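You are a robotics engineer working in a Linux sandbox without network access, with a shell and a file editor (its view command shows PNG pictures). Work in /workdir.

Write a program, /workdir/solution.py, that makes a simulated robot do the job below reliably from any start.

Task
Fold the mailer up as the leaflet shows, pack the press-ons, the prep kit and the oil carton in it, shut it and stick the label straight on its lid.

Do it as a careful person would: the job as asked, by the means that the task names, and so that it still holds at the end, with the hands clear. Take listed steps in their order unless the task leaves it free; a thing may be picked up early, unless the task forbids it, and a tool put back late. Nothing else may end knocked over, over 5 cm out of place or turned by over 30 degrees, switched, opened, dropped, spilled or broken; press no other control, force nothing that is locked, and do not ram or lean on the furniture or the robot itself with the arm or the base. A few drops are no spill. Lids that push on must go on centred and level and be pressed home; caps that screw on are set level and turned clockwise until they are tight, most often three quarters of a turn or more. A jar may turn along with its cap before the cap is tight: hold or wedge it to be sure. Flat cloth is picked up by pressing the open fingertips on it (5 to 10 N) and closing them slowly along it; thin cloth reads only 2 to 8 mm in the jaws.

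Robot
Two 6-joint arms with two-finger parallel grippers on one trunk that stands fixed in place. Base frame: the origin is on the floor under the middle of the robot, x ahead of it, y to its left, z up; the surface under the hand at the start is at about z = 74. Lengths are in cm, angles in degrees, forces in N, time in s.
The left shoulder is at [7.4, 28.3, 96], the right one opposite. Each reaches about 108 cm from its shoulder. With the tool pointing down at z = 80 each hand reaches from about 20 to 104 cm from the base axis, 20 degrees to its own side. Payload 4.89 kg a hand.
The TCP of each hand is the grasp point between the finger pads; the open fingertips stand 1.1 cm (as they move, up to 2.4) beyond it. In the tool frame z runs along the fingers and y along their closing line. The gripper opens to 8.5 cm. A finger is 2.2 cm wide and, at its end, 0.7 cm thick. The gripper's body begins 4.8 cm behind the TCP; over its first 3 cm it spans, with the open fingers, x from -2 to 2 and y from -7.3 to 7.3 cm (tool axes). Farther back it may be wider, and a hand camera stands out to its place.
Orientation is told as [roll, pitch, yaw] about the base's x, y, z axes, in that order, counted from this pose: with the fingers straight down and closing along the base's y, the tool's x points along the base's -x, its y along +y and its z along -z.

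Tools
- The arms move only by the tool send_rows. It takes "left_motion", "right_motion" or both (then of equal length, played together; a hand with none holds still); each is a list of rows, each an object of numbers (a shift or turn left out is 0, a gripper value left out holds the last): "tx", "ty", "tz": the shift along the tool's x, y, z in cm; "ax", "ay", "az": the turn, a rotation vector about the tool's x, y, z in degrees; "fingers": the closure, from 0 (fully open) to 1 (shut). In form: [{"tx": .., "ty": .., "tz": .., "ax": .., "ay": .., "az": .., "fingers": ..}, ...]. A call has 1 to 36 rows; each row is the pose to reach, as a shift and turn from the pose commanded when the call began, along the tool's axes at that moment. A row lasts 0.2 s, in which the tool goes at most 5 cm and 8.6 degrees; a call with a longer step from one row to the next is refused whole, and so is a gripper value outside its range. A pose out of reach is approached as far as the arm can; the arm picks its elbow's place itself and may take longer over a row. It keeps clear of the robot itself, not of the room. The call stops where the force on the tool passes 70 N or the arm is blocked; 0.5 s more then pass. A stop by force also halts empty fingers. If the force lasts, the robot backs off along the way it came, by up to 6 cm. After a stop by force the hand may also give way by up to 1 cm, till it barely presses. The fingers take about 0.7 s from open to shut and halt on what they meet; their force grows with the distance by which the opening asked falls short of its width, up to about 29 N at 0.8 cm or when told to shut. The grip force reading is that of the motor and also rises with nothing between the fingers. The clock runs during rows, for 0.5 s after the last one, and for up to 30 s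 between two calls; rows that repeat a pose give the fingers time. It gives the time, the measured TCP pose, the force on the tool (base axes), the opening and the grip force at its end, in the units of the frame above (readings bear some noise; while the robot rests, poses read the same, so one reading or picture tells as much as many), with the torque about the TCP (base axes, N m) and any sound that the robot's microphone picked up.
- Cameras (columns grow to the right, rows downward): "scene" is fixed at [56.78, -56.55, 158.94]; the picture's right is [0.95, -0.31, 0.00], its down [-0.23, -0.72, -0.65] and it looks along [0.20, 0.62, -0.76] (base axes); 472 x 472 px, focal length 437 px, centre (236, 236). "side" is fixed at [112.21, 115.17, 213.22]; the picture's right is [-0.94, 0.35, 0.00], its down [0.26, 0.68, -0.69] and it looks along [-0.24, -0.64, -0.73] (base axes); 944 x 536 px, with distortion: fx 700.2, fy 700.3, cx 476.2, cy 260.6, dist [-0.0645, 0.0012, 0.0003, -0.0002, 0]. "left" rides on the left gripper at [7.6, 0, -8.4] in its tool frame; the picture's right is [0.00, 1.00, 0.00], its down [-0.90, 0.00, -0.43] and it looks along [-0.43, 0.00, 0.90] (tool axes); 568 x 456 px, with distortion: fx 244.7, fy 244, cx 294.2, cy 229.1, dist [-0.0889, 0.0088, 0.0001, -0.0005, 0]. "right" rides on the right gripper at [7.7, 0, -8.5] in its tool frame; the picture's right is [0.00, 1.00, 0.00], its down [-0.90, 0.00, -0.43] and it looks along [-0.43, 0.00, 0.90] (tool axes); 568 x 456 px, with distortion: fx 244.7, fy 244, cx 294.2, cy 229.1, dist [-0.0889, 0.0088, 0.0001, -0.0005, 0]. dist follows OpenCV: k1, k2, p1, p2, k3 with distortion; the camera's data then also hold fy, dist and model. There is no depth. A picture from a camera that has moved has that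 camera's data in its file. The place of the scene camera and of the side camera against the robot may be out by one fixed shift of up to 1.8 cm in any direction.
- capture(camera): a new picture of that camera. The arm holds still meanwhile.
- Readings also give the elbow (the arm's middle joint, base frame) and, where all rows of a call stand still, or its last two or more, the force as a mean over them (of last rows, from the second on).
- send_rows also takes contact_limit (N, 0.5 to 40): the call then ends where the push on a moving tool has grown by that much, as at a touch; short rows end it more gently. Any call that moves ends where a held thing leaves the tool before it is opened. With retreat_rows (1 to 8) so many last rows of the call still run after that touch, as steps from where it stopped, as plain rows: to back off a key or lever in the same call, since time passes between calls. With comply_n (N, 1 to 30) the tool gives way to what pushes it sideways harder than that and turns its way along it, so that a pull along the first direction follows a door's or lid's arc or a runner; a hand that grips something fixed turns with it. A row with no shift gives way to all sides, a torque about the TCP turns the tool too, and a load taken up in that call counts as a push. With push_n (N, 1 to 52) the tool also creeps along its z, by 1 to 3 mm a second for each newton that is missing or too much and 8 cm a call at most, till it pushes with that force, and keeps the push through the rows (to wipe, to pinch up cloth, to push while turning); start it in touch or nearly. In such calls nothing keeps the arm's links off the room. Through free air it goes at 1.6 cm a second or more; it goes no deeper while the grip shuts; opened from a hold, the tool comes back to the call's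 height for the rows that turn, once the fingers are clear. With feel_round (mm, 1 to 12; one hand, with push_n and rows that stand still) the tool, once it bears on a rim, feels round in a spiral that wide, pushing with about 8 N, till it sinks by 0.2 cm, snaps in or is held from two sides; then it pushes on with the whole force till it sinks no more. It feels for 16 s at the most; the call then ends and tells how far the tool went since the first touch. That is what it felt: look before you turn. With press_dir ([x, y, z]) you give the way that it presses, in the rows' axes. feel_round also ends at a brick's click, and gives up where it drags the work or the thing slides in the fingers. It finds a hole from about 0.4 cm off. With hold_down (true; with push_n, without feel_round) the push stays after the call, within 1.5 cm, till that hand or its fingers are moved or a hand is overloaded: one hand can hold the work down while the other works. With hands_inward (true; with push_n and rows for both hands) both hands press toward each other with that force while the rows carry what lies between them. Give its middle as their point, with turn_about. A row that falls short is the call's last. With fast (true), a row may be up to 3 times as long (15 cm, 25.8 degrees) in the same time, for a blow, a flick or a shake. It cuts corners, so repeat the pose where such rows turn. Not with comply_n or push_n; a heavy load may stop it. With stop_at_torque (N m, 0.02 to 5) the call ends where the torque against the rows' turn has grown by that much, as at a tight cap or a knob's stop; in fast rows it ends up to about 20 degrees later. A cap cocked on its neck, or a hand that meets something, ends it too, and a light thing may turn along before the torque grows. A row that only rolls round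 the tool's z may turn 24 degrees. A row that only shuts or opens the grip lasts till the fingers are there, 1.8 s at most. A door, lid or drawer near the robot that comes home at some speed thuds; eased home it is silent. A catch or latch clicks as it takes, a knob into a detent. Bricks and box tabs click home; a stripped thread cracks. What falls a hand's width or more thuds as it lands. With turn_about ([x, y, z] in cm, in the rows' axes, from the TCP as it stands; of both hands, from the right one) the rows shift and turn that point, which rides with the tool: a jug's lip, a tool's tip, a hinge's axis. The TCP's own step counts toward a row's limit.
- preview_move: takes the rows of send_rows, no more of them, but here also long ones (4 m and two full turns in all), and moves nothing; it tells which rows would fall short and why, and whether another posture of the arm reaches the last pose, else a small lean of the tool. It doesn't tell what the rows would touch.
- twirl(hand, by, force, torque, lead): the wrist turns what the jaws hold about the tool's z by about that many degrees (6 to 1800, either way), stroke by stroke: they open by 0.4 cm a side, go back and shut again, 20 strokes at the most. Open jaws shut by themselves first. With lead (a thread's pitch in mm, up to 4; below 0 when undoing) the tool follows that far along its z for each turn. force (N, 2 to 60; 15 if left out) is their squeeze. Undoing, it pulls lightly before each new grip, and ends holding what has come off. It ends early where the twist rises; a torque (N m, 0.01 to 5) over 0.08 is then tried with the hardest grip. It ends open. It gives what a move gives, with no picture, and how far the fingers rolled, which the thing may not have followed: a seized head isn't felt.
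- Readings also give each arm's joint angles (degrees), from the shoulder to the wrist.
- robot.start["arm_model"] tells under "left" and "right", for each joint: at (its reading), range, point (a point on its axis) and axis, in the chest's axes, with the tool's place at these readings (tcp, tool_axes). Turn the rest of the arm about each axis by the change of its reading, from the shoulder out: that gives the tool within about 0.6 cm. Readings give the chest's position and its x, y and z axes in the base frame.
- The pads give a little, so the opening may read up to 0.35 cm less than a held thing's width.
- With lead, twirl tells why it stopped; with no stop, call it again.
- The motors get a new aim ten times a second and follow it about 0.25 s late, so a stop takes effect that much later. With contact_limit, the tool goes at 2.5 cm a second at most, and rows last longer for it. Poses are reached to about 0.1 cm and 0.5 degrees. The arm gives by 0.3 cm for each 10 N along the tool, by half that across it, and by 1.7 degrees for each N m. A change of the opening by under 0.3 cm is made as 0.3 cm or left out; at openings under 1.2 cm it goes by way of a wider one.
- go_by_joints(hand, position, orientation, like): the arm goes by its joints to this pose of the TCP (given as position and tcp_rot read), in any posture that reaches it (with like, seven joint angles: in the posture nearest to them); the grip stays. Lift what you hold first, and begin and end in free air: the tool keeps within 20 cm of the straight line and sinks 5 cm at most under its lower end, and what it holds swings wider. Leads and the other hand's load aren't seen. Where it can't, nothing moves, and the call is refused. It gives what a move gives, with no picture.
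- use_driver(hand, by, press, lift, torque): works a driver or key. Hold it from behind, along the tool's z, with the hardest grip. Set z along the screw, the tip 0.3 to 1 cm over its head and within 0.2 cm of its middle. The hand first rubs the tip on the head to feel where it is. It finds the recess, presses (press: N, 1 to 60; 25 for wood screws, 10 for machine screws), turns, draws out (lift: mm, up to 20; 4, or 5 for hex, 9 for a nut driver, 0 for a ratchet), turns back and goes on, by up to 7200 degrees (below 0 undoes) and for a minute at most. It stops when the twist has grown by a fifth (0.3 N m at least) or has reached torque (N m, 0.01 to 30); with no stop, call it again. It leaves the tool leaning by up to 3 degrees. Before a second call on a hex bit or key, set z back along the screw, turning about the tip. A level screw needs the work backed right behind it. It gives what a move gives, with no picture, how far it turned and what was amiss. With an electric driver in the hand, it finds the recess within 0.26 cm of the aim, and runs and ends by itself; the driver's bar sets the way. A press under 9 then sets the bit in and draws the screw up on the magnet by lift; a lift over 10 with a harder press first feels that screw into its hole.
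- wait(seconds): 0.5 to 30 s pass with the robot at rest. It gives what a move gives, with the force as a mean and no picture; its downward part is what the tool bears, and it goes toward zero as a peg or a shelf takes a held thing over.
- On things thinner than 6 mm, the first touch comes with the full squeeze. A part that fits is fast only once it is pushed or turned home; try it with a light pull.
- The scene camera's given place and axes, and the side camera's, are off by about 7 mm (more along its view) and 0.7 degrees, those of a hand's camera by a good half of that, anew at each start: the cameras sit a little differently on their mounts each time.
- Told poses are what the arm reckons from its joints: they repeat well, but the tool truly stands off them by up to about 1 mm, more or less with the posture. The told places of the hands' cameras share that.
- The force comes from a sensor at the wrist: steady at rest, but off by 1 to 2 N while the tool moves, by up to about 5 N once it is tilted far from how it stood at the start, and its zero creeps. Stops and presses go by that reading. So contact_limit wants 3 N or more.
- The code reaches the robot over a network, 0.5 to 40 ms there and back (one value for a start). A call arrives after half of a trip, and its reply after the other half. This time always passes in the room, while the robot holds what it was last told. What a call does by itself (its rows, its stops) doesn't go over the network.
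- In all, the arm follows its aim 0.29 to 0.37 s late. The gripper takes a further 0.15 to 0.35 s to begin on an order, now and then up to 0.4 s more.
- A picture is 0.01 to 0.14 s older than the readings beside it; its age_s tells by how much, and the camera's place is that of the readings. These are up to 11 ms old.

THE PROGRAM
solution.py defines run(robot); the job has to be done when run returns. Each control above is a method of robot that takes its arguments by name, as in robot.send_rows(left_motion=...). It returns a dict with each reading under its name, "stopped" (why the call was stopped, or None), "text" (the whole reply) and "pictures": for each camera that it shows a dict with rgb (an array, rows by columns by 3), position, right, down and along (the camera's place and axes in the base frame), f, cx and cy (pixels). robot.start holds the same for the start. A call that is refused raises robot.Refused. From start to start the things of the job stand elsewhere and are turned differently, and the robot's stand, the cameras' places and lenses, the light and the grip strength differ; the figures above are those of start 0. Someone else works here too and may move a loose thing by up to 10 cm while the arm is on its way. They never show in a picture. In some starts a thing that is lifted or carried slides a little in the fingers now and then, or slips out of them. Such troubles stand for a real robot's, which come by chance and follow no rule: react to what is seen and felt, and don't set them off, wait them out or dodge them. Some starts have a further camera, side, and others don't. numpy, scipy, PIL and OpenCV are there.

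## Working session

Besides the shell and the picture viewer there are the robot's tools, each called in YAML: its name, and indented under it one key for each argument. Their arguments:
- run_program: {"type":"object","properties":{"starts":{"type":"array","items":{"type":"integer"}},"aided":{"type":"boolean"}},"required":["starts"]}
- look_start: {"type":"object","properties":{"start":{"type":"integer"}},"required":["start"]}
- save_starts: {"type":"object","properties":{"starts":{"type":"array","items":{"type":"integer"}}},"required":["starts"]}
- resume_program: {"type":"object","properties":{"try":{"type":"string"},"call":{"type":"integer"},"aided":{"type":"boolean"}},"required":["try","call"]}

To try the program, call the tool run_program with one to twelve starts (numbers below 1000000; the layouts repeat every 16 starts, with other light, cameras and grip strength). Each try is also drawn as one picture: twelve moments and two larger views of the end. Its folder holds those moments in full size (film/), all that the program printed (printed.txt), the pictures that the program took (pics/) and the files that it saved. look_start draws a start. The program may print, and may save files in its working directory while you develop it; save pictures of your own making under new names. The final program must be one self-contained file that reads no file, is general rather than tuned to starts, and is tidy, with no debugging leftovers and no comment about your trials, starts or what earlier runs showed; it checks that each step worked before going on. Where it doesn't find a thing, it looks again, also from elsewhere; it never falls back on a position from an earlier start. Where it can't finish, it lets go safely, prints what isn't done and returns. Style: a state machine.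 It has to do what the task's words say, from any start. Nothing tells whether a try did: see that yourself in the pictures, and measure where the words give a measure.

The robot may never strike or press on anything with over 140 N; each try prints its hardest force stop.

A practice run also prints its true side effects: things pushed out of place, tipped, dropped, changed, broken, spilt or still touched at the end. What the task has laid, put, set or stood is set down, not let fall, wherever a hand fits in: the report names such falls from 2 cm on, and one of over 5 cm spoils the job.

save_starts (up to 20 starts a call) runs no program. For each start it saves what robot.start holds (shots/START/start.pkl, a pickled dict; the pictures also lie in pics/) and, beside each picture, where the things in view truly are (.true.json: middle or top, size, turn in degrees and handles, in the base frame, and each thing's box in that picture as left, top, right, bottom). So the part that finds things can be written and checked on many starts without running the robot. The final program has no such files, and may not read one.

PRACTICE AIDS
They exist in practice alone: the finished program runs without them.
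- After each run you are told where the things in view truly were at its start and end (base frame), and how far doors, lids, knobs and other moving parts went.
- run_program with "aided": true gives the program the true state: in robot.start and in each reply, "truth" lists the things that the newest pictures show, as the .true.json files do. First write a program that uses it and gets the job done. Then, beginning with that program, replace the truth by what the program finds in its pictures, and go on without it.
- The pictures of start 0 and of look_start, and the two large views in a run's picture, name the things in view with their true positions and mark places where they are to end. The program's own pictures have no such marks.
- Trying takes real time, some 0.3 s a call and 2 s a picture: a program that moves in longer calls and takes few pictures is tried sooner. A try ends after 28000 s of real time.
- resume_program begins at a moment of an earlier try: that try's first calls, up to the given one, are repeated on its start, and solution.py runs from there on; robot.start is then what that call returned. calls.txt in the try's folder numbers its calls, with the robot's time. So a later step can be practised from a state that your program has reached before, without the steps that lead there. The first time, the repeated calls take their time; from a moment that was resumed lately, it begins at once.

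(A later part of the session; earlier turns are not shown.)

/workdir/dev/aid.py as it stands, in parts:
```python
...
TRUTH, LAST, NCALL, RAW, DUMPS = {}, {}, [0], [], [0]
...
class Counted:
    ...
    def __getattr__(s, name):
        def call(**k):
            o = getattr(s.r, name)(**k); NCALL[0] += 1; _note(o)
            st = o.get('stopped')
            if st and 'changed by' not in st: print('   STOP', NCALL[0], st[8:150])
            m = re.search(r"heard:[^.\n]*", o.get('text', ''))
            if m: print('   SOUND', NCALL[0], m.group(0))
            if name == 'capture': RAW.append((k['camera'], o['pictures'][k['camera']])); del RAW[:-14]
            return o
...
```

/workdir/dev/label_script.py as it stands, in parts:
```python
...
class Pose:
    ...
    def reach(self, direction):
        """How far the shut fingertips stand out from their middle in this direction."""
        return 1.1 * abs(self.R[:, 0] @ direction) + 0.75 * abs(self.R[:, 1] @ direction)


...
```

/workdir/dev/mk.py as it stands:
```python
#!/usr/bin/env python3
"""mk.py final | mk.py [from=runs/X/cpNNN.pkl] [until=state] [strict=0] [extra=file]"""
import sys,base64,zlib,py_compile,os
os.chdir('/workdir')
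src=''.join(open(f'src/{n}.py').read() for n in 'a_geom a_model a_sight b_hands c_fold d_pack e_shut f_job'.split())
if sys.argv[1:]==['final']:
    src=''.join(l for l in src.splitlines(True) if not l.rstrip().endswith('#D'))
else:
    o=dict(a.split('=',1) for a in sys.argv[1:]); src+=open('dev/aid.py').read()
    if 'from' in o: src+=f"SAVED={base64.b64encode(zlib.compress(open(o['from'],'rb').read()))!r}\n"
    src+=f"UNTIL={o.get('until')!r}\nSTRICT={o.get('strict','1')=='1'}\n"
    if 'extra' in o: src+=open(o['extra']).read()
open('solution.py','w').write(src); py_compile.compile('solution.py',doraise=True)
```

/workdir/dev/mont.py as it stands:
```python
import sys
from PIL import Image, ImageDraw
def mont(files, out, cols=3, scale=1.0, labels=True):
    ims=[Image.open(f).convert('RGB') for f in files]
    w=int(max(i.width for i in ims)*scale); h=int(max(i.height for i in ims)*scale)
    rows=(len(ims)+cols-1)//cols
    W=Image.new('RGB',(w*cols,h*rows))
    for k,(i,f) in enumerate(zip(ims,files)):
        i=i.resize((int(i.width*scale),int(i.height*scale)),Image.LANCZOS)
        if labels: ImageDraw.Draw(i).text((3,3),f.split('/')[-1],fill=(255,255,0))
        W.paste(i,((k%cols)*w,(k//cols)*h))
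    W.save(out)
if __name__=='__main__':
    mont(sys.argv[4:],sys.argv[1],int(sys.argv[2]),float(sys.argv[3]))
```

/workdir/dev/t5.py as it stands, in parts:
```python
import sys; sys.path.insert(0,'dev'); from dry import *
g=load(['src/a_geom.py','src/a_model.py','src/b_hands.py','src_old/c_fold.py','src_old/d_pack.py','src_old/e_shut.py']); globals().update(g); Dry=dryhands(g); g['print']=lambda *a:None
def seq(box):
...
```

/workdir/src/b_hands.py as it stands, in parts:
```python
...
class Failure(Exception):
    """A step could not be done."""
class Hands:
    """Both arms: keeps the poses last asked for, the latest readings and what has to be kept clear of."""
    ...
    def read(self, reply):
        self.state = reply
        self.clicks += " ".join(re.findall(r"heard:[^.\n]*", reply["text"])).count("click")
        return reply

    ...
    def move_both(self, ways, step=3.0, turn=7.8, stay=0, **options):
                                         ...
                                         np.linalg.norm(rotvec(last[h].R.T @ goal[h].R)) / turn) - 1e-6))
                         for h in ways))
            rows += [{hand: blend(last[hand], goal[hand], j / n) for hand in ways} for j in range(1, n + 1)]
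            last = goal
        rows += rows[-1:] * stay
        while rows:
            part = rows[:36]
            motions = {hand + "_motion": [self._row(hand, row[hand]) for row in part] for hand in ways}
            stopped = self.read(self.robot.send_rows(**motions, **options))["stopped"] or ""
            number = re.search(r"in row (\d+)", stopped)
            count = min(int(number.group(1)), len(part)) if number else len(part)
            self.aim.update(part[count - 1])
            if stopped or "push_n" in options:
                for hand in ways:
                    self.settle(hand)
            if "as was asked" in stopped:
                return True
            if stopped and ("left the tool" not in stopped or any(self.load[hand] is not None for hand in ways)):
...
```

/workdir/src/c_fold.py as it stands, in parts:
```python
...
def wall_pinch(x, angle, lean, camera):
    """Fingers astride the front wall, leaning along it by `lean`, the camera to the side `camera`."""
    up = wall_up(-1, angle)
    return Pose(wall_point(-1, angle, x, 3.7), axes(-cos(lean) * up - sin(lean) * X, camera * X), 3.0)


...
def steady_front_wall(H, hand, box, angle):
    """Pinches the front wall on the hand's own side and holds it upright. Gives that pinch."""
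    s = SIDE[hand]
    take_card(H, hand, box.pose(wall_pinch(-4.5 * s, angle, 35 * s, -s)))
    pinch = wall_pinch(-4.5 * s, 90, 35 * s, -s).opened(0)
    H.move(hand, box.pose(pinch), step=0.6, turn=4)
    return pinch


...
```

View /workdir/runs/040_start6/film.png

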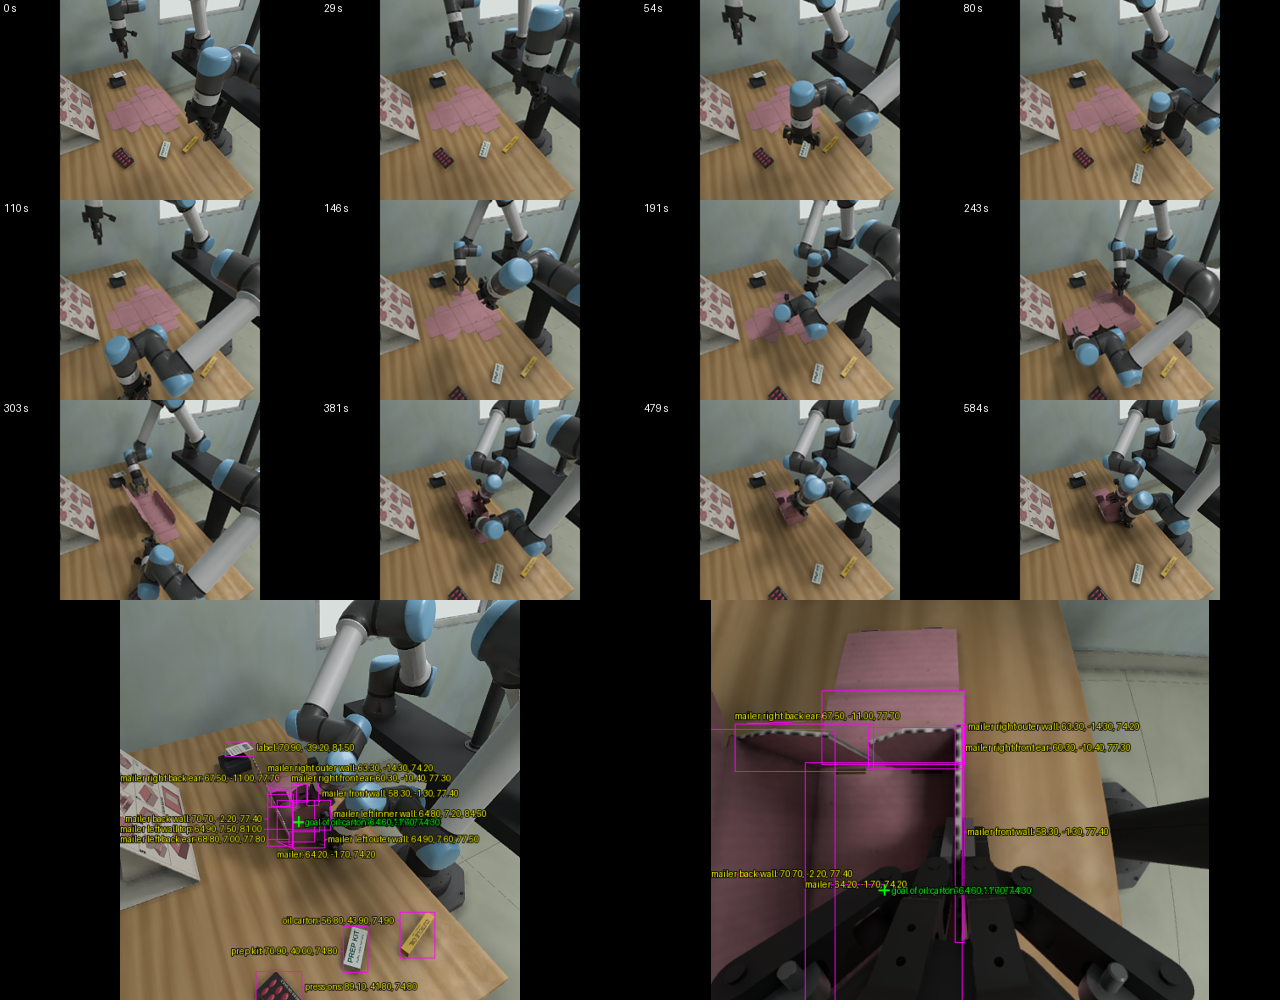

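```bash
cd /workdir && sed -n 196,206p runs/040_start6/calls.txt | cut -c1-400; ls src_old; grep -n "def roll" -A40 src_old/*.py | head -90
```

```text
196 470.2 s send_rows
197 471.5 s send_rows
198 472.5 s send_rows
199 476.6 s send_rows
200 479.4 s send_rows
201 482.0 s send_rows
202 490.9 s send_rows
203 494.6 s send_rows
204 496.4 s send_rows
205 499.7 s send_rows
206 501.6 s send_rows
a_geom.py
a_model.py
a_sight.py
b_hands.py
c_fold.py
d_pack.py
e_shut.py
src_old/c_fold.py:89:def rolled(pinch, side, angle, span=23.0):
src_old/c_fold.py-90-    """The pinch that lifts this side of the blank by rolling it about its other end."""
src_old/c_fold.py-91-    return pinch.opened(0).turned(-side * angle * Y, vec(-side * span, 0, 0))
src_old/c_fold.py-92-
src_old/c_fold.py-93-
src_old/c_fold.py-94-def raise_back_wall(H, box, pinch):
src_old/c_fold.py-95-    R = axes(leaning(55, 180), -Y)
src_old/c_fold.py-96-
src_old/c_fold.py-97-    def at(angle):
src_old/c_fold.py-98-        finger = Pose(wall_point(1, angle, -7.7, 19.6) + 1.25 * wall_out(1, angle), R)
src_old/c_fold.py-99-        return box.pose(finger.back(-2.1))
src_old/c_fold.py-100-
src_old/c_fold.py-101-    H.move("right", box.pose(rolled(pinch, -1, 11)), step=1.0)
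src_old/c_fold.py-102-    say(H, 'rolled', box, 'r')
src_old/c_fold.py-103-    under = box.pose(Pose([-5.6, 25.4, 1.4], R))
src_old/c_fold.py-104-    H.travel("left", under.moved(-5 * box.R[:, 0]), 14)
src_old/c_fold.py-105-    H.move("left", under, step=1.5)
src_old/c_fold.py-106-    H.move("right", box.pose(rolled(pinch, -1, 1)), step=1.0)
src_old/c_fold.py-107-    say(H, 'under', box, 'l')
src_old/c_fold.py-108-    leave_wall(H, "right")
src_old/c_fold.py-109-    say(H, 'left it', box, 'l')
src_old/c_fold.py-110-    pin(H, "right", box.pose(Pose([-2, 0, 0], axes(leaning(35, 0), -Y))), 25)
src_old/c_fold.py-111-    say(H, 'pinned', box, 'lr')
src_old/c_fold.py-112-    H.move("left", [at(a) for a in np.linspace(14, 78, 10)], step=1.2, stay=10)
src_old/c_fold.py-113-    say(H, 'stage1', box, 'l')
src_old/c_fold.py-114-    H.move("left", [at(a) for a in np.linspace(70, 35, 5)], step=2.0)
src_old/c_fold.py-115-    say(H, 'back', box, 'l')
src_old/c_fold.py-116-    unpin(H, "right")
src_old/c_fold.py-117-    H.glide("right", H.aim["right"].back(10))
src_old/c_fold.py-118-    pin(H, "right", box.pose(Pose([18.0, -1.0, 0], axes(leaning(45, 0), Z), 5.0)), 30)
src_old/c_fold.py-119-    say(H, 'pinned', box, 'lr')
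src_old/c_fold.py-120-    H.move("left", [at(a) for a in np.linspace(40, 126, 14)], step=1.5, stay=25)
src_old/c_fold.py-121-    say(H, 'stage2', box, 'l')
src_old/c_fold.py-122-    H.move("left", [at(a) for a in np.linspace(120, 60, 7)], step=2.0)
src_old/c_fold.py-123-    H.glide("left", H.aim["left"].back(12))
src_old/c_fold.py-124-    overfold(H, box, 1, 62, 162)
src_old/c_fold.py-125-    unpin(H, "right")
src_old/c_fold.py-126-    H.glide("right", H.aim["right"].back(8))
src_old/c_fold.py-127-
src_old/c_fold.py-128-
src_old/c_fold.py-129-def overfold(H, box, end, start, last):
--
src_old/c_fold.py:177:    def rolling(angle, lean, width):
src_old/c_fold.py-178-        along, face = cos(angle) * Z - sin(angle) * out, sin(angle) * Z + cos(angle) * out
src_old/c_fold.py-179-        finger = against(vec(side * np.interp(angle, [0, 60], [9.33, 8.8]), y, 6.75) + np.interp(angle, [0, 90], [5.0, 4.2]) * along, face, tool(lean))
src_old/c_fold.py-180-        return Pose(finger.tip + (width / 2) * (cos(lean) * out - sin(lean) * Z), finger.R, width)
src_old/c_fold.py-181-
src_old/c_fold.py-182-    def astride(inner, outer, z, lean=0):
src_old/c_fold.py-183-        return Pose([side * (inner + outer) / 2, y + lean / 14, z], axes(leaning(lean, -90), -Y), outer - inner)
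src_old/c_fold.py-184-
src_old/c_fold.py-185-    lift = np.degrees(4.0 / (23 + span))
src_old/c_fold.py-186-    H.move(holder, box.pose(rolled(pinch, side, lift, span)), step=1.0)
src_old/c_fold.py-187-    under = box.pose(Pose([side * 21.0, y, 1.0], tool(50)))
src_old/c_fold.py-188-    H.travel(hand, under.moved(4 * box.R @ out), 12)
src_old/c_fold.py-189-    say(H, 'lifted', box, hand[0])
src_old/c_fold.py-190-    H.move(hand, under, step=1.5)
src_old/c_fold.py-191-    H.move(holder, box.pose(pinch.opened(0)), step=1.0)
src_old/c_fold.py-192-    say(H, 'under', box, hand[0])
src_old/c_fold.py-193-    H.move(hand, [box.pose(rising(a)) for a in (15, 30, 45, 60, 70, 80, 90)], step=1.2)
src_old/c_fold.py-194-    say(H, 'rise', box, hand[0])
src_old/c_fold.py-195-    way = [rolling(15, 42, 0), rolling(30, 34, 1.5), rolling(45, 25, 3), rolling(60, 16, 4.5), rolling(75, 8, 5.5), rolling(90, 0, 5.5),
src_old/c_fold.py-196-           astride(5.0, 10.3, 5.6), astride(5.4, 9.8, 4.6), astride(5.7, 9.6, 3.4, 15), astride(5.8, 9.6, 2.1, 32)]
src_old/c_fold.py-197-    H.move(hand, [box.pose(p) for p in way], step=0.6, turn=4, stay=2)
src_old/c_fold.py-198-    say(H, 'roll', box, hand[0])
src_old/c_fold.py-199-    for p in (astride(6.8, 9.6, 1.8, 32), astride(7.7, 9.6, 1.8, 32), astride(9.1, 9.1, 2.0, 32)):
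src_old/c_fold.py-200-        H.move(hand, box.pose(p), step=0.1, stay=4)
src_old/c_fold.py-201-        say(H, 'close', box, hand[0], 'riw rwt row liw lwt low'); print(H.state[hand + '_grasp_force'])
src_old/c_fold.py-202-    H.push(hand, -Z, 42, stay=10)
src_old/c_fold.py-203-    say(H, 'pinch', box, hand[0])
src_old/c_fold.py-204-    H.push(hand, -Z, 34, H.aim[hand].opened(1.7), stay=10)
src_old/c_fold.py-205-    say(H, 'press', box, hand[0])
src_old/c_fold.py-206-    H.move(hand, box.pose(astride(7.5, 10.5, 2.4, 32)), step=0.3, stay=3)
src_old/c_fold.py-207-    H.glide(hand, H.aim[hand].back(7))
src_old/c_fold.py-208-    say(H, 'done', box, hand[0])
```

```bash
cd /workdir && python - <<'E'
import re
s=open('dev/aid.py').read()
s=s.replace("if st and 'changed by' not in st:","if st and not ('changed by' in st and 'contact_limit' in k):").replace("st[8:150]","st[8:200]")
open('dev/aid.py','w').write(s)
E
python dev/mk.py from=runs/040_start6/cp190.pkl until=wings
```

```text
(no output)
```

resume_program:
  try: "040_start6"
  call: 190
  aided: true

```text
start 6: the program ran to its end; ended at 579 s after 48 calls; force stops 0; side effects: none; picture: runs/041_start6/film.png
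truly, at the start (base frame, cm): mailer middle [60.0, -4.8, 74.1], turned -90.0 degrees; press-ons middle [89.5, 20.9, 74.8], turned -73.0 degrees; mailer inside top [60.4, -4.8, 74.3], turned -90.0 degrees; prep kit middle [70.0, 26.8, 74.8], turned -135.0 degrees; oil carton middle [57.3, 30.6, 74.9], turned 19.0 degrees; label middle [70.9, -39.2, 81.5], turned -85.0 degrees; mailer right back ear middle [69.1, -16.4, 74.1], turned to 0.0 degrees (shut 90.0, open 0.0); label feeder middle [73.7, -39.0, 77.7], turned -85.0 degrees; mailer right inner wall middle [60.0, -24.5, 74.1], turned to 0.0 degrees (shut 90.0, open 0.0); mailer right wall top middle [60.0, -21.0, 74.1], turned to 0.0 degrees (shut 90.0, open 0.0); mailer right outer wall middle [60.0, -17.4, 74.1], turned to -0.0 degrees (shut 90.0, open 0.0); mailer right lid wing middle [78.2, -15.4, 74.1], turned to 0.0 degrees (shut 90.0, open 0.0); mailer left inner wall middle [60.0, 14.9, 74.1], turned to 0.0 degrees (shut 90.0, open 0.0); mailer back wall middle [69.2, -4.8, 74.1], turned to -0.0 degrees (shut 90.0, open 0.0); mailer right front ear middle [51.0, -16.4, 74.1], turned to -0.0 degrees (shut 90.0, open 0.0); mailer left wall top middle [60.0, 11.4, 74.1], turned to 0.0 degrees (shut 90.0, open 0.0)
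truly, at the end (base frame, cm): mailer middle [64.9, -3.7, 74.1], turned -86.0 degrees; press-ons middle [89.1, 41.8, 74.8], turned -73.0 degrees; mailer inside top [65.3, -3.6, 74.3], turned -86.0 degrees; prep kit middle [70.9, 40.0, 74.8], turned -135.0 degrees; oil carton middle [56.8, 43.9, 74.9], turned 20.0 degrees; label middle [70.9, -39.2, 81.5], turned -85.0 degrees; mailer tuck flap middle [74.8, -2.9, 94.6], turned to 0.2 degrees (shut 90.0, open 0.0); mailer right lid wing middle [73.9, -13.6, 86.2], turned to 0.8 degrees (shut 90.0, open 0.0); mailer left lid wing middle [72.4, 7.6, 86.2], turned to 0.0 degrees (shut 90.0, open 0.0); mailer lid middle [73.2, -3.0, 86.2], turned to 0.0 degrees (shut 90.0, open 0.0); mailer left inner wall middle [63.8, 10.9, 82.9], turned to -4.6 degrees (shut 90.0, open 0.0); mailer right back ear middle [69.5, -12.3, 77.7], turned to 89.5 degrees (shut 90.0, open 0.0); packing leaflet middle [105.7, -15.5, 87.3], turned -93.0 degrees; mailer left wall top middle [63.9, 9.8, 79.6], turned to 23.9 degrees (shut 90.0, open 0.0); label feeder middle [73.7, -39.0, 77.7], turned -85.0 degrees; mailer left back ear middle [68.1, 5.8, 77.7], turned to 86.7 degrees (shut 90.0, open 0.0)
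truly, parts that move: mailer right back ear turns from 90 (shut) to 0 (open) degrees: 0 at the start, -44.4 to 153.8 on the way, 89.5 at the end; mailer right inner wall turns from 90 (shut) to 0 (open) degrees: 0 at the start, 0 to 1 on the way, 0.6 at the end; mailer right wall top turns from 90 (shut) to 0 (open) degrees: 0 at the start, -0.9 to 1.1 on the way, -0.5 at the end; mailer right outer wall turns from 90 (shut) to 0 (open) degrees: -0 at the start, -0 to 5.2 on the way, 0.2 at the end; mailer right lid wing turns from 90 (shut) to 0 (open) degrees: 0 at the start, 0 to 1.1 on the way, 0.8 at the end; mailer left inner wall turns from 90 (shut) to 0 (open) degrees: 0 at the start, -20.9 to 6.7 on the way, -4.6 at the end; mailer back wall turns from 90 (shut) to 0 (open) degrees: -0 at the start, -0 to 152.4 on the way, 78.8 at the end; mailer right front ear turns from 90 (shut) to 0 (open) degrees: -0 at the start, -0 to 154.7 on the way, 90 at the end
== sides c190 t=455
 [rise] c199 L[-10.0,-0.6,11.9] F[-3,-1,-1] w0.00 off[0.0,0.1]1 liw=5 low=84 lwt=6
 [roll] c200 L[-7.9,-0.5,10.8] F[-6,0,3] w2.40 off[0.2,0.1]-0 liw=7 lwt=7
 [closed] c203 L[-8.9,-0.4,10.2] F[-6,-1,-2] w0.00 off[0.3,0.1]-0 liw=4 low=90 lwt=6 row=1
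 [press] c205 L[-8.1,-1.4,8.5] F[-18,8,31] w2.20 off[0.6,-0.1]-0 liw=4 low=90 lwt=9 row=0
   STOP 209 in row 5 (left hand): the held thing left the tool; the commanded pose is now the measured one
 [closed] c211 L[-8.9,-0.9,6.5] F[-6,-2,2] w0.72 off[0.8,0.0]-1 liw=-6 low=90 lwt=16 row=0
 [press] c213 L[-9.4,-0.7,5.9] F[-22,-5,33] w1.73 off[1.1,0.0]-1 liw=-15 low=91 lwt=22 row=0
 [closed] c217 L[-10.0,-0.4,5.6] F[-5,-7,19] w0.00 off[1.2,0.1]-2 liw=-7 low=82 lwt=20 row=0
 [press] c219 L[-9.6,-1.0,-0.2] F[-10,-3,29] w1.55 off[1.1,0.0]-1 liw=-9 low=91 lwt=16 row=0
   ROUTE left poor -3.3 to [ 68.  16. 101.]
sides: the mailer isn't to be seen as it should be
 [failed] c238 L[-22.8,16.1,39.9] F[0,0,0] w8.53 R[21.1,18.9,39.8] F[0,-1,-1] w8.53 off[4.0,0.7]8 lbe=87 liw=-5 lwt=24
```

```bash
cd /workdir && cat > v/x1.py <<'E'
_old = Hands.read
def _read(self, reply):
    if 198 <= NCALL[0] <= 202: print(NCALL[0], reply['text'][:330].replace('\n', ' | '))
    if NCALL[0] >= 202: raise Failure('x')
    return _old(self, reply)
Hands.read = _read
E
python dev/mk.py from=runs/040_start6/cp190.pkl until=wings extra=v/x1.py
```

```text
(no output)
```

resume_program:
  try: "040_start6"
  call: 190
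  aided: true

```text
start 6: the program ran to its end; ended at 501 s after 15 calls; force stops 0; side effects: order box front is still touched; order box left inner is still touched; picture: runs/042_start6/film.png
truly, at the start (base frame, cm): mailer middle [60.0, -4.8, 74.1], turned -90.0 degrees; press-ons middle [89.5, 20.9, 74.8], turned -73.0 degrees; mailer inside top [60.4, -4.8, 74.3], turned -90.0 degrees; prep kit middle [70.0, 26.8, 74.8], turned -135.0 degrees; oil carton middle [57.3, 30.6, 74.9], turned 19.0 degrees; label middle [70.9, -39.2, 81.5], turned -85.0 degrees; mailer right back ear middle [69.1, -16.4, 74.1], turned to 0.0 degrees (shut 90.0, open 0.0); label feeder middle [73.7, -39.0, 77.7], turned -85.0 degrees; mailer right inner wall middle [60.0, -24.5, 74.1], turned to 0.0 degrees (shut 90.0, open 0.0); mailer right wall top middle [60.0, -21.0, 74.1], turned to 0.0 degrees (shut 90.0, open 0.0); mailer right outer wall middle [60.0, -17.4, 74.1], turned to -0.0 degrees (shut 90.0, open 0.0); mailer right lid wing middle [78.2, -15.4, 74.1], turned to 0.0 degrees (shut 90.0, open 0.0); mailer left inner wall middle [60.0, 14.9, 74.1], turned to 0.0 degrees (shut 90.0, open 0.0); mailer back wall middle [69.2, -4.8, 74.1], turned to -0.0 degrees (shut 90.0, open 0.0); mailer right front ear middle [51.0, -16.4, 74.1], turned to -0.0 degrees (shut 90.0, open 0.0); mailer left wall top middle [60.0, 11.4, 74.1], turned to 0.0 degrees (shut 90.0, open 0.0)
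truly, at the end (base frame, cm): mailer middle [64.5, 0.1, 74.1], turned -94.0 degrees; press-ons middle [89.1, 41.8, 74.8], turned -73.0 degrees; mailer inside top [64.9, 0.1, 74.3], turned -94.0 degrees; prep kit middle [70.9, 40.0, 74.8], turned -135.0 degrees; oil carton middle [56.8, 43.9, 74.9], turned 20.0 degrees; label middle [70.9, -39.2, 81.5], turned -85.0 degrees; mailer left inner wall middle [65.1, 8.7, 84.5], turned to 4.6 degrees (shut 90.0, open 0.0); mailer front wall middle [58.6, 0.5, 77.4], turned to 90.1 degrees (shut 90.0, open 0.0); mailer left wall top middle [65.1, 9.3, 81.0], turned to 5.8 degrees (shut 90.0, open 0.0); mailer right front ear middle [60.6, -8.6, 77.3], turned to 90.2 degrees (shut 90.0, open 0.0); mailer left outer wall middle [65.1, 9.4, 77.4], turned to 90.4 degrees (shut 90.0, open 0.0); mailer left lid wing middle [73.4, 10.1, 86.2], turned to 0.0 degrees (shut 90.0, open 0.0); mailer left front ear middle [61.8, 9.3, 77.3], turned to 90.0 degrees (shut 90.0, open 0.0); mailer left back ear middle [69.0, 8.8, 77.7], turned to 90.0 degrees (shut 90.0, open 0.0); mailer right back ear middle [67.8, -9.1, 77.7], turned to 89.8 degrees (shut 90.0, open 0.0); mailer right outer wall middle [63.6, -12.5, 74.2], turned to 0.5 degrees (shut 90.0, open 0.0)
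truly, parts that move: mailer right back ear turns from 90 (shut) to 0 (open) degrees: 0 at the start, 0 to 89.9 on the way, 89.8 at the end; mailer right inner wall turns from 90 (shut) to 0 (open) degrees: 0 at the start, 0 to 0 on the way, 0 at the end; mailer right wall top turns from 90 (shut) to 0 (open) degrees: 0 at the start, -0.8 to 0 on the way, -0.5 at the end; mailer right outer wall turns from 90 (shut) to 0 (open) degrees: -0 at the start, -0 to 5.2 on the way, 0.5 at the end; mailer right lid wing turns from 90 (shut) to 0 (open) degrees: 0 at the start, 0 to 0.9 on the way, 0.9 at the end; mailer left inner wall turns from 90 (shut) to 0 (open) degrees: 0 at the start, 0 to 6.3 on the way, 4.6 at the end; mailer back wall turns from 90 (shut) to 0 (open) degrees: -0 at the start, -0 to 79 on the way, 79 at the end; mailer right front ear turns from 90 (shut) to 0 (open) degrees: -0 at the start, -0 to 90.3 on the way, 90.2 at the end
== sides c190 t=455
198 clock: 474.3 | left_position: [65.34, 23.2, 76.51] | left_tcp_rot: [-50.0, 0.2, -3.5] | left_ft_force: [-0.7, 2.4, -1.1] | left_moment: [-0.22, -0.05, 0.05] | left_width: 0.0 | left_grasp_force: 19.1 | left_joint angles: [-12.5, 41.2, 0.0, 105.5, 128.3, 42.7, -24.0] | left_elbow: [33.5, 47.39, 128.0] | right_position: [58.4, -2.42, 79.91] | right_t
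199 clock: 478.4 | left_position: [64.62, 12.15, 87.49] | left_tcp_rot: [-49.9, 0.2, -3.5] | left_ft_force: [-0.8, 2.9, -0.7] | left_moment: [-0.3, -0.06, 0.08] | left_width: 0.0 | left_grasp_force: 19.5 | left_joint angles: [-1.9, 31.3, 0.0, 104.4, 129.1, 40.4, -8.4] | left_elbow: [28.11, 42.0, 132.31] | right_position: [58.41, -2.39, 79.91] | right_t
 [rise] c199 L[-9.9,-0.6,11.9] F[-3,-1,-1] w0.00 off[0.0,0.1]1 liw=5 low=84 lwt=6
200 clock: 480.4 | left_position: [64.54, 9.66, 86.94] | left_tcp_rot: [-34.0, -0.2, -3.5] | left_ft_force: [-0.4, 5.7, 2.9] | left_moment: [-0.29, -0.04, 0.03] | left_width: 2.45 | left_grasp_force: 0.0 | left_joint angles: [5.2, 30.2, 0.0, 101.3, 132.8, 56.0, 2.1] | left_elbow: [27.19, 39.41, 132.69] | left hand out of reach, approached as far as t
 [roll] c200 L[-8.0,-0.5,10.9] F[-6,-1,3] w2.45 off[0.3,0.1]-0 liw=6 lwt=7
201 clock: 488.8 | left_position: [64.35, 9.94, 86.37] | left_tcp_rot: [-34.0, -0.2, -3.7] | left_ft_force: [0.6, 5.5, 0.7] | left_mean force: [0.52, 5.35, 1.51] | left_moment: [-0.22, -0.08, 0.08] | left_width: 3.25 | left_grasp_force: 0.1 | left_joint angles: [4.9, 30.5, 0.0, 101.8, 133.3, 56.0, 1.5] | left_elbow: [27.41, 39.4, 132.59] | right_positi
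202 clock: 501.0 | left_position: [64.39, 10.36, 86.14] | left_tcp_rot: [-34.1, 0.0, -3.5] | left_ft_force: [0.5, 6.0, 1.9] | left_mean force: [0.21, 5.79, 2.06] | left_moment: [-0.26, -0.05, 0.06] | left_width: 2.33 | left_grasp_force: 0.1 | left_joint angles: [4.5, 30.5, 0.0, 102.1, 133.3, 55.9, 1.2] | left_elbow: [27.51, 39.59, 132.61] | right_posit
sides: x
 [failed] c205 L[-8.3,-0.7,10.4] F[-6,0,1] w3.25 R[4.6,-5.9,3.9] F[3,-1,1] w0.33 off[0.2,0.1]-0 liw=5 lwt=6
```

```bash
cd /workdir && cat > v/x1.py <<'E'
class _R(Counted):
    def send_rows(s, **k):
        if NCALL[0] == 199:
            print(s.r.preview_move(left_motion=k['left_motion'])['text'][:900])
            o = s.r.send_rows(**k); t = o['text']; print(t[t.find('left_elbow'):][:900].replace('\n', ' | ')); print({k: v for k, v in o.items() if k not in ('text', 'truth', 'pictures') and not k.startswith(('left_', 'right_'))})
            raise Failure('x')
        return Counted.__getattr__(s, 'send_rows')(**k)
Counted0, Counted = Counted, _R
_R.send_rows.__globals__
E
sed -i 's/return Counted.__getattr__/return Counted0.__getattr__/; /__globals__/d' v/x1.py
python dev/mk.py from=runs/040_start6/cp190.pkl until=wings extra=v/x1.py; grep -n "def steady\|def take_wall\|def wall_pinch" -A10 src_old/c_fold.py | head -50; grep -n "fold_side\|steady\|wall_pinch" dev/label_script.py | head
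```

```text
62:def wall_pinch(x, angle, lean, camera=None):
63-    """Fingers astride the front wall, leaning along it by `lean`."""
64-    up = wall_up(-1, angle)
65-    side = -np.sign(lean) if camera is None else camera
66-    return Pose(wall_point(-1, angle, x, 3.7), axes(-cos(lean) * up - sin(lean) * X, side * X), 3.0)
67-
68-
69:def take_wall(H, hand, box, pinch):
70-    pose = box.pose(pinch)
71-    H.travel(hand, pose.back(5.5), 14)
72-    H.move(hand, pose, step=1.5)
73-    return H.grip(hand, 0)
74-
75-
76-def leave_wall(H, hand):
77-    H.grip(hand, 2.5)
78-    H.glide(hand, H.aim[hand].back(6), step=2.0)
79-
474:def wall_pinch(x, angle, lean, camera=None):
```

resume_program:
  try: "040_start6"
  call: 190
  aided: true

```text
start 6: the program ran to its end; ended at 481 s after 14 calls; force stops 0; side effects: order box front is still touched; order box left inner is still touched; picture: runs/043_start6/film.png
truly, at the start (base frame, cm): mailer middle [60.0, -4.8, 74.1], turned -90.0 degrees; press-ons middle [89.5, 20.9, 74.8], turned -73.0 degrees; mailer inside top [60.4, -4.8, 74.3], turned -90.0 degrees; prep kit middle [70.0, 26.8, 74.8], turned -135.0 degrees; oil carton middle [57.3, 30.6, 74.9], turned 19.0 degrees; label middle [70.9, -39.2, 81.5], turned -85.0 degrees; mailer right back ear middle [69.1, -16.4, 74.1], turned to 0.0 degrees (shut 90.0, open 0.0); label feeder middle [73.7, -39.0, 77.7], turned -85.0 degrees; mailer right inner wall middle [60.0, -24.5, 74.1], turned to 0.0 degrees (shut 90.0, open 0.0); mailer right wall top middle [60.0, -21.0, 74.1], turned to 0.0 degrees (shut 90.0, open 0.0); mailer right outer wall middle [60.0, -17.4, 74.1], turned to -0.0 degrees (shut 90.0, open 0.0); mailer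 right lid wing middle [78.2, -15.4, 74.1], turned to 0.0 degrees (shut 90.0, open 0.0); mailer left inner wall middle [60.0, 14.9, 74.1], turned to 0.0 degrees (shut 90.0, open 0.0); mailer back wall middle [69.2, -4.8, 74.1], turned to -0.0 degrees (shut 90.0, open 0.0); mailer right front ear middle [51.0, -16.4, 74.1], turned to -0.0 degrees (shut 90.0, open 0.0); mailer left wall top middle [60.0, 11.4, 74.1], turned to 0.0 degrees (shut 90.0, open 0.0)
truly, at the end (base frame, cm): mailer middle [64.5, 0.0, 74.1], turned -94.0 degrees; press-ons middle [89.1, 41.8, 74.8], turned -73.0 degrees; mailer inside top [64.9, -0.1, 74.3], turned -94.0 degrees; prep kit middle [70.9, 40.0, 74.8], turned -135.0 degrees; oil carton middle [56.8, 43.9, 74.9], turned 20.0 degrees; label middle [70.9, -39.2, 81.5], turned -85.0 degrees; mailer left inner wall middle [65.1, 8.7, 84.4], turned to 7.0 degrees (shut 90.0, open 0.0); mailer front wall middle [58.6, 0.4, 77.4], turned to 90.4 degrees (shut 90.0, open 0.0); mailer left wall top middle [65.2, 9.4, 81.0], turned to 7.7 degrees (shut 90.0, open 0.0); mailer right front ear middle [60.6, -8.7, 77.2], turned to 90.2 degrees (shut 90.0, open 0.0); mailer left lid wing middle [73.5, 9.9, 86.2], turned to 0.0 degrees (shut 90.0, open 0.0); mailer left outer wall middle [65.2, 9.4, 77.4], turned to 88.2 degrees (shut 90.0, open 0.0); mailer left front ear middle [61.9, 9.2, 77.2], turned to 89.4 degrees (shut 90.0, open 0.0); mailer left back ear middle [69.0, 8.7, 77.7], turned to 89.1 degrees (shut 90.0, open 0.0); mailer right back ear middle [67.7, -9.3, 77.7], turned to 89.8 degrees (shut 90.0, open 0.0); mailer right outer wall middle [63.5, -12.6, 74.2], turned to 0.6 degrees (shut 90.0, open 0.0)
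truly, parts that move: mailer right back ear turns from 90 (shut) to 0 (open) degrees: 0 at the start, 0 to 89.9 on the way, 89.8 at the end; mailer right inner wall turns from 90 (shut) to 0 (open) degrees: 0 at the start, 0 to 0 on the way, 0 at the end; mailer right wall top turns from 90 (shut) to 0 (open) degrees: 0 at the start, -0.8 to 0 on the way, -0.5 at the end; mailer right outer wall turns from 90 (shut) to 0 (open) degrees: -0 at the start, -0 to 5.2 on the way, 0.6 at the end; mailer right lid wing turns from 90 (shut) to 0 (open) degrees: 0 at the start, 0 to 0.9 on the way, 0.9 at the end; mailer left inner wall turns from 90 (shut) to 0 (open) degrees: 0 at the start, 0 to 7 on the way, 7 at the end; mailer back wall turns from 90 (shut) to 0 (open) degrees: -0 at the start, -0 to 79 on the way, 79 at the end; mailer right front ear turns from 90 (shut) to 0 (open) degrees: -0 at the start, -0 to 90.3 on the way, 90.2 at the end
== sides c190 t=455
 [rise] c199 L[-9.9,-0.6,11.9] F[-3,-1,-1] w0.00 off[0.0,0.1]1 liw=5 low=84 lwt=6
left hand would fall short: row 7, 8, 9, 10, 11, 12, 13, 14, 15, 16, 17, 18, 19, 20, 21, 22, 23, 24, 25, 26, 27, 28, 29, 30, 31, 32 (row 7: the arm would meet the other arm; short by 0.6 cm and 4.0 degrees; no clear posture reaches the last pose from here; it does with the tool turned by [-1.0, -15.0, 0.0] degrees about the base axes)
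left_elbow: [27.19, 39.31, 132.69] | left hand out of reach, approached as far as the arm can: row 7 (row 7: the arm would meet the other arm; short by 0.4 cm and 3.0 degrees) | right_position: [58.41, -2.61, 79.87] | right_tcp_rot: [0.4, 34.9, 86.2] | right_ft_force: [-0.3, -6.5, 2.5] | right_moment: [-0.24, 0.25, -0.42] | right_width: 0.33 | right_grasp_force: 19.0 | right_joint angles: [34.6, 48.2, 0.0, 73.4, 98.0, 116.4, -45.9] | right_elbow: [31.72, -23.39, 124.29] | left joints allow a turn about the tool's z of: [0.0, 0.0] | chest position: [-0.0, -0.02, 95.99] | chest axes: [[1.0, 0.0, 0.0001], [0.0, 1.0, 0.0001], [-0.0001, -0.0001, 1.0]]
{'stopped': None, 'clock': 481.2, 'left hand out of reach, approached as far as the arm can': 'row 7 (row 7: the arm would meet the other arm; short by 0.4 cm and 3.0 degrees)', "left joints allow a turn about the tool's z of": [0.0, 0.0], 'chest position': [-0.0, -0.02, 95.99], 'chest axes': [[1.0, 0.0, 0.0001], [0.0, 1.0, 0.0001], [-0.0001, -0.0001, 1.0]]}
sides: x
 [failed] c202 L[-9.9,-0.6,11.9] F[-3,-1,-1] w0.00 R[4.5,-5.8,3.9] F[-1,1,1] w0.28 off[0.3,0.1]-0 liw=7 lwt=8
```

```bash
cd /workdir && grep -n "wall_pinch(" dev/label_script.py runs/03[0-3]_start6/solution.py | tail -8 | cut -c1-220; python - <<'E'
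s=open('src/c_fold.py').read()
s=s.replace("wall_pinch(-4.5 * s, angle, 35 * s, -s)","wall_pinch(-4.5 * s, angle, -35 * s, s)").replace("wall_pinch(-4.5 * s, 90, 35 * s, -s)","wall_pinch(-4.5 * s, 90, -35 * s, s)")
open('src/c_fold.py','w').write(s)
s=open('src/b_hands.py').read()
s=s.replace('''            stopped = self.read(self.robot.send_rows(**motions, **options))["stopped"] or ""
''','''            reply = self.read(self.robot.send_rows(**motions, **options))
            stopped = reply["stopped"] or " ".join(re.findall(r"\\w+ hand out of reach.*", reply["text"]))
''')
open('src/b_hands.py','w').write(s)
E
python dev/mk.py from=runs/040_start6/cp146.pkl
```

```text
dev/label_script.py:474:def wall_pinch(x, angle, lean, camera=None):
runs/030_start6/solution.py:474:def wall_pinch(x, angle, lean, camera=None):
runs/031_start6/solution.py:474:def wall_pinch(x, angle, lean, camera=None):
runs/032_start6/solution.py:474:def wall_pinch(x, angle, lean, camera=None):
runs/033_start6/solution.py:474:def wall_pinch(x, angle, lean, camera=None):
```

resume_program:
  try: "040_start6"
  call: 146
  aided: true

```text
start 6: the program ran to its end; ended at 893 s after 240 calls; force stops 0; side effects: none; picture: runs/044_start6/film.png
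truly, at the start (base frame, cm): mailer middle [60.0, -4.8, 74.1], turned -90.0 degrees; press-ons middle [89.5, 20.9, 74.8], turned -73.0 degrees; mailer inside top [60.4, -4.8, 74.3], turned -90.0 degrees; prep kit middle [70.0, 26.8, 74.8], turned -135.0 degrees; oil carton middle [57.3, 30.6, 74.9], turned 19.0 degrees; label middle [70.9, -39.2, 81.5], turned -85.0 degrees; mailer right back ear middle [69.1, -16.4, 74.1], turned to 0.0 degrees (shut 90.0, open 0.0); label feeder middle [73.7, -39.0, 77.7], turned -85.0 degrees; mailer right inner wall middle [60.0, -24.5, 74.1], turned to 0.0 degrees (shut 90.0, open 0.0); mailer right wall top middle [60.0, -21.0, 74.1], turned to 0.0 degrees (shut 90.0, open 0.0); mailer right outer wall middle [60.0, -17.4, 74.1], turned to -0.0 degrees (shut 90.0, open 0.0); mailer right lid wing middle [78.2, -15.4, 74.1], turned to 0.0 degrees (shut 90.0, open 0.0); mailer left inner wall middle [60.0, 14.9, 74.1], turned to 0.0 degrees (shut 90.0, open 0.0); mailer back wall middle [69.2, -4.8, 74.1], turned to -0.0 degrees (shut 90.0, open 0.0); mailer right front ear middle [51.0, -16.4, 74.1], turned to -0.0 degrees (shut 90.0, open 0.0); mailer left wall top middle [60.0, 11.4, 74.1], turned to 0.0 degrees (shut 90.0, open 0.0)
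truly, at the end (base frame, cm): mailer middle [63.9, 0.3, 74.1], turned -93.0 degrees; press-ons middle [63.7, 3.2, 75.1], turned -3.0 degrees; mailer inside top [64.3, 0.2, 74.3], turned -93.0 degrees; prep kit middle [63.5, -3.2, 75.1], turned 178.0 degrees; label middle [63.7, -2.0, 80.6], turned -93.0 degrees; mailer left wall top middle [64.3, 9.3, 80.6], turned to 92.3 degrees (shut 90.0, open 0.0); mailer right wall top middle [63.4, -8.8, 80.6], turned to 94.1 degrees (shut 90.0, open 0.0); mailer right lid wing middle [63.6, -7.9, 78.0], turned to 91.9 degrees (shut 90.0, open 0.0); mailer left lid wing middle [64.4, 8.4, 78.0], turned to 90.6 degrees (shut 90.0, open 0.0); mailer right back ear middle [66.7, -8.9, 77.2], turned to 89.5 degrees (shut 90.0, open 0.0); mailer right outer wall middle [63.4, -9.1, 77.4], turned to 89.6 degrees (shut 90.0, open 0.0); mailer left outer wall middle [64.3, 9.6, 77.4], turned to 89.6 degrees (shut 90.0, open 0.0); mailer left back ear middle [67.5, 9.1, 77.2], turned to 89.5 degrees (shut 90.0, open 0.0); mailer right inner wall middle [63.4, -8.4, 77.4], turned to 85.3 degrees (shut 90.0, open 0.0); mailer left inner wall middle [64.3, 8.9, 77.4], turned to 87.1 degrees (shut 90.0, open 0.0); mailer left front ear middle [61.0, 9.4, 77.3], turned to 89.5 degrees (shut 90.0, open 0.0)
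truly, parts that move: mailer right back ear turns from 90 (shut) to 0 (open) degrees: 0 at the start, -44.4 to 154.6 on the way, 89.5 at the end; mailer right inner wall turns from 90 (shut) to 0 (open) degrees: 0 at the start, 0 to 108.2 on the way, 85.3 at the end; mailer right wall top turns from 90 (shut) to 0 (open) degrees: 0 at the start, -0.9 to 98.7 on the way, 94.1 at the end; mailer right outer wall turns from 90 (shut) to 0 (open) degrees: -0 at the start, -0 to 90 on the way, 89.6 at the end; mailer right lid wing turns from 90 (shut) to 0 (open) degrees: 0 at the start, 0 to 157.3 on the way, 91.9 at the end; mailer left inner wall turns from 90 (shut) to 0 (open) degrees: 0 at the start, 0 to 121.8 on the way, 87.1 at the end; mailer back wall turns from 90 (shut) to 0 (open) degrees: -0 at the start, -0 to 152.4 on the way, 90.8 at the end; mailer right front ear turns from 90 (shut) to 0 (open) degrees: -0 at the start, -0 to 156.5 on the way, 89.5 at the end
0.0,-0.0]-1 liw=86 lwt=93 riw=5 row=84 rwt=6
 [roll] c229 R[7.7,1.7,2.2] F[0,-3,3] w3.73 off[-0.0,-0.0]-1 liw=86 riw=53 rwt=99
   STOP 230 in row 10 (right hand): the held thing left the tool; the commanded pose is now the measured one
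 [closed] c232 R[9.0,1.8,2.0] F[-5,-4,0] w0.93 off[0.1,0.1]-1 liw=86 low=90 lwt=93 riw=108 row=90 rwt=72
   SOUND 233 heard: click, click
 [press] c234 R[9.0,1.7,1.1] F[-2,-9,33] w1.65 off[-0.0,0.1]-1 liw=86 low=90 lwt=93 riw=86 row=90 rwt=95
 look c242 [ 64.3   0.3 -92.8] err(-0.03,0.02,0.2) q0.88 lid=-1/0
== pack c242 t=584
  press-ons c244 [ 89.  42. 107.] (0.07,-0.16,0.4)
  press-ons held [-2.9 -0.1 10.6] 90 10
 [down -0.26] c253 L[64.4,3.2,75.3] F[0,0,0] w5.20 
 look c259 [ 64.3   0.4 -92.8] err(-0.03,0.05,0.2) q0.87 lid=-1/0
  press-ons lies [-2.8 -0.1  1.1] 90 0 [74.3, 76.0]
  prep kit c261 [  71.   40. -135.] (0.07,0.06,0.1)
  prep kit held [ 3.6 -0.2 10.6] -90 8
 [down -0.16] c270 L[64.1,-3.2,75.1] F[0,0,0] w3.60 
 look c276 [ 64.3   0.3 -92.7] err(-0.11,0.13,0.3) q0.87 lid=-1/0
  prep kit lies [ 3.5 -0.1  1.1] -89 0 [74.3, 75.9]
  oil carton c278 [  57.   44. -160.] (0.22,0.04,-0.5)
  oil carton held [ 0.4 -2.1 11.8] 0 0
 [down 0.00] c287 L[62.4,-0.1,76.4] F[0,0,0] w1.95 
 look c293 [ 64.3   0.3 -92.7] err(-0.08,0.13,0.3) q0.86 lid=-1/0
  oil carton lies [ 0.3 -1.9  2.9] 0 1 [75.9, 77.9]
== wings c293 t=673
 [flap] c301 L[-5.2,3.2,13.8] F[-4,-2,-1] w0.00 off[0.2,-0.3]-0 liw=86 llw=155
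 look c309 [ 64.1   0.3 -92.8] err(-0.07,0.08,0.2) q0.88 lid=-1/-0 left wing=93/91
 [flap] c317 R[5.2,3.2,13.7] F[1,-4,1] w0.00 off[0.0,-0.4]-0 riw=85 rlw=157 rwt=94
 look c325 [ 63.8   0.3 -92.6] err(0.01,0.14,0.4) q0.88 lid=-1/-1 right wing=91/92
== shut c325 t=746
 [clamped] c340 L[-1.1,-3.5,8.9] F[-1,-1,0] w4.05 off[0.0,0.1]-0 lid=70 llw=91 rlw=92 tf=102
 [pressed] c342 L[-1.0,-6.5,5.5] F[-1,0,10] w6.72 off[0.0,0.1]-0 lid=91 rlw=92 tf=88
 look c348 [ 63.9   0.3 -92.8] err(-0.04,0.12,0.2) q0.77 lid=90/91 tuck=90/88
== take label c348 t=811
  label (-0.05,0.02,0.6) (array([39.13,  8.93,  7.5 ]), 8, 0, [81.4, 81.6]) None
 [pinched] c353 R[-0.1,-2.6,8.4] F[-3,-3,2] w0.05 off[-39.9,-3.1]-9 
== stick label c354 t=825
  label (5.85,-36.88,8.6) (array([ 2.56,  1.27, 13.2 ]), 0, 41, [84.4, 89.9]) (array([ 0.27,  0.38,  0.2 , 39.71]), 0.7692307692307693)
 look c386 [ 63.8   0.4 -92.4] err(-0.05,0.06,0.6) q0.77
  label (7.15,-37.18,8.6) (array([ 2.36, -0.05,  6.6 ]), -1, 2, [80.4, 80.8]) None
The mailer is folded, packed, shut and labelled.
```

```bash
cd /workdir && head -24 runs/044_start6/printed.txt; python dev/mont.py v/m.png 4 0.6 $(ls runs/044_start6/pics/*.png | tail -12); ls runs/044_start6/pics/*.png | tail -12
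```

```text
== ears c146 t=337
 [flap] c154 L[-6.0,-3.3,2.2] F[-3,0,-1] w0.00 off[0.2,0.0]0 bw=83 lbe=-12 lfe=156
 [flap] c160 L[-6.0,3.4,2.2] F[-3,-2,-1] w0.00 off[0.2,0.1]-1 bw=78 lbe=146
 look c168 [ 63.9   0.2 -91.8] err(0.03,0.05,0.2) q0.85 front=75/76 back=79/78
 [flap] c176 R[6.0,-3.2,2.2] F[0,-2,1] w0.00 off[0.1,0.1]-0 bw=79 lbe=85 rbe=-21 rfe=156
 [flap] c182 R[5.9,4.0,2.7] F[0,-4,2] w0.00 off[0.0,0.2]1 bw=74 lbe=85 rbe=154
 look c190 [ 64.3   0.2 -92.8] err(0.04,-0.02,0.2) q0.90 front=75/76 back=76/75
== sides c190 t=450
 [rise] c199 L[-10.0,-0.6,11.9] F[-3,-1,-1] w0.00 off[0.1,0.1]-0 liw=5 low=84 lwt=6
 [roll] c200 L[-7.7,1.7,2.4] F[-2,-2,7] w3.92 off[-0.0,0.1]-0 bw=78 liw=106 lwt=44
 [closed] c203 L[-9.1,1.7,1.9] F[3,-1,-1] w0.93 off[-0.1,0.1]-0 liw=122 low=90 lwt=58 row=1
 [press] c205 L[-9.0,1.6,1.3] F[2,-4,33] w1.75 off[-0.0,0.1]-0 liw=106 low=90 lwt=70 row=1
 [closed] c209 L[-9.0,1.9,1.4] F[6,0,11] w0.95 off[0.1,0.2]-0 liw=110 low=90 lwt=70 row=0
   SOUND 210 heard: click, click
 [press] c211 L[-9.0,1.9,1.1] F[5,-2,34] w1.68 off[0.1,0.2]-0 liw=87 low=90 lwt=93 row=0
 look c219 [ 64.3   0.2 -92.5] err(-0.06,0.06,0.5) q0.79 lid=-3/0
 [rise] c228 R[10.0,-0.5,12.0] F[1,-3,2] w0.00 off[-0.0,-0.0]-1 liw=86 lwt=93 riw=5 row=84 rwt=6
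 [roll] c229 R[7.7,1.7,2.2] F[0,-3,3] w3.73 off[-0.0,-0.0]-1 liw=86 riw=53 rwt=99
   STOP 230 in row 10 (right hand): the held thing left the tool; the commanded pose is now the measured one
 [closed] c232 R[9.0,1.8,2.0] F[-5,-4,0] w0.93 off[0.1,0.1]-1 liw=86 low=90 lwt=93 riw=108 row=90 rwt=72
   SOUND 233 heard: click, click
 [press] c234 R[9.0,1.7,1.1] F[-2,-9,33] w1.65 off[-0.0,0.1]-1 liw=86 low=90 lwt=93 riw=86 row=90 rwt=95
 look c242 [ 64.3   0.3 -92.8] err(-0.03,0.02,0.2) q0.88 lid=-1/0
== pack c242 t=584
runs/044_start6/pics/339_left.png
runs/044_start6/pics/340_right.png
runs/044_start6/pics/356_left.png
runs/044_start6/pics/357_right.png
runs/044_start6/pics/373_left.png
runs/044_start6/pics/374_right.png
runs/044_start6/pics/397_left.png
runs/044_start6/pics/398_right.png
runs/044_start6/pics/401_right.png
runs/044_start6/pics/408_left.png
runs/044_start6/pics/437_left.png
runs/044_start6/pics/438_right.png
```

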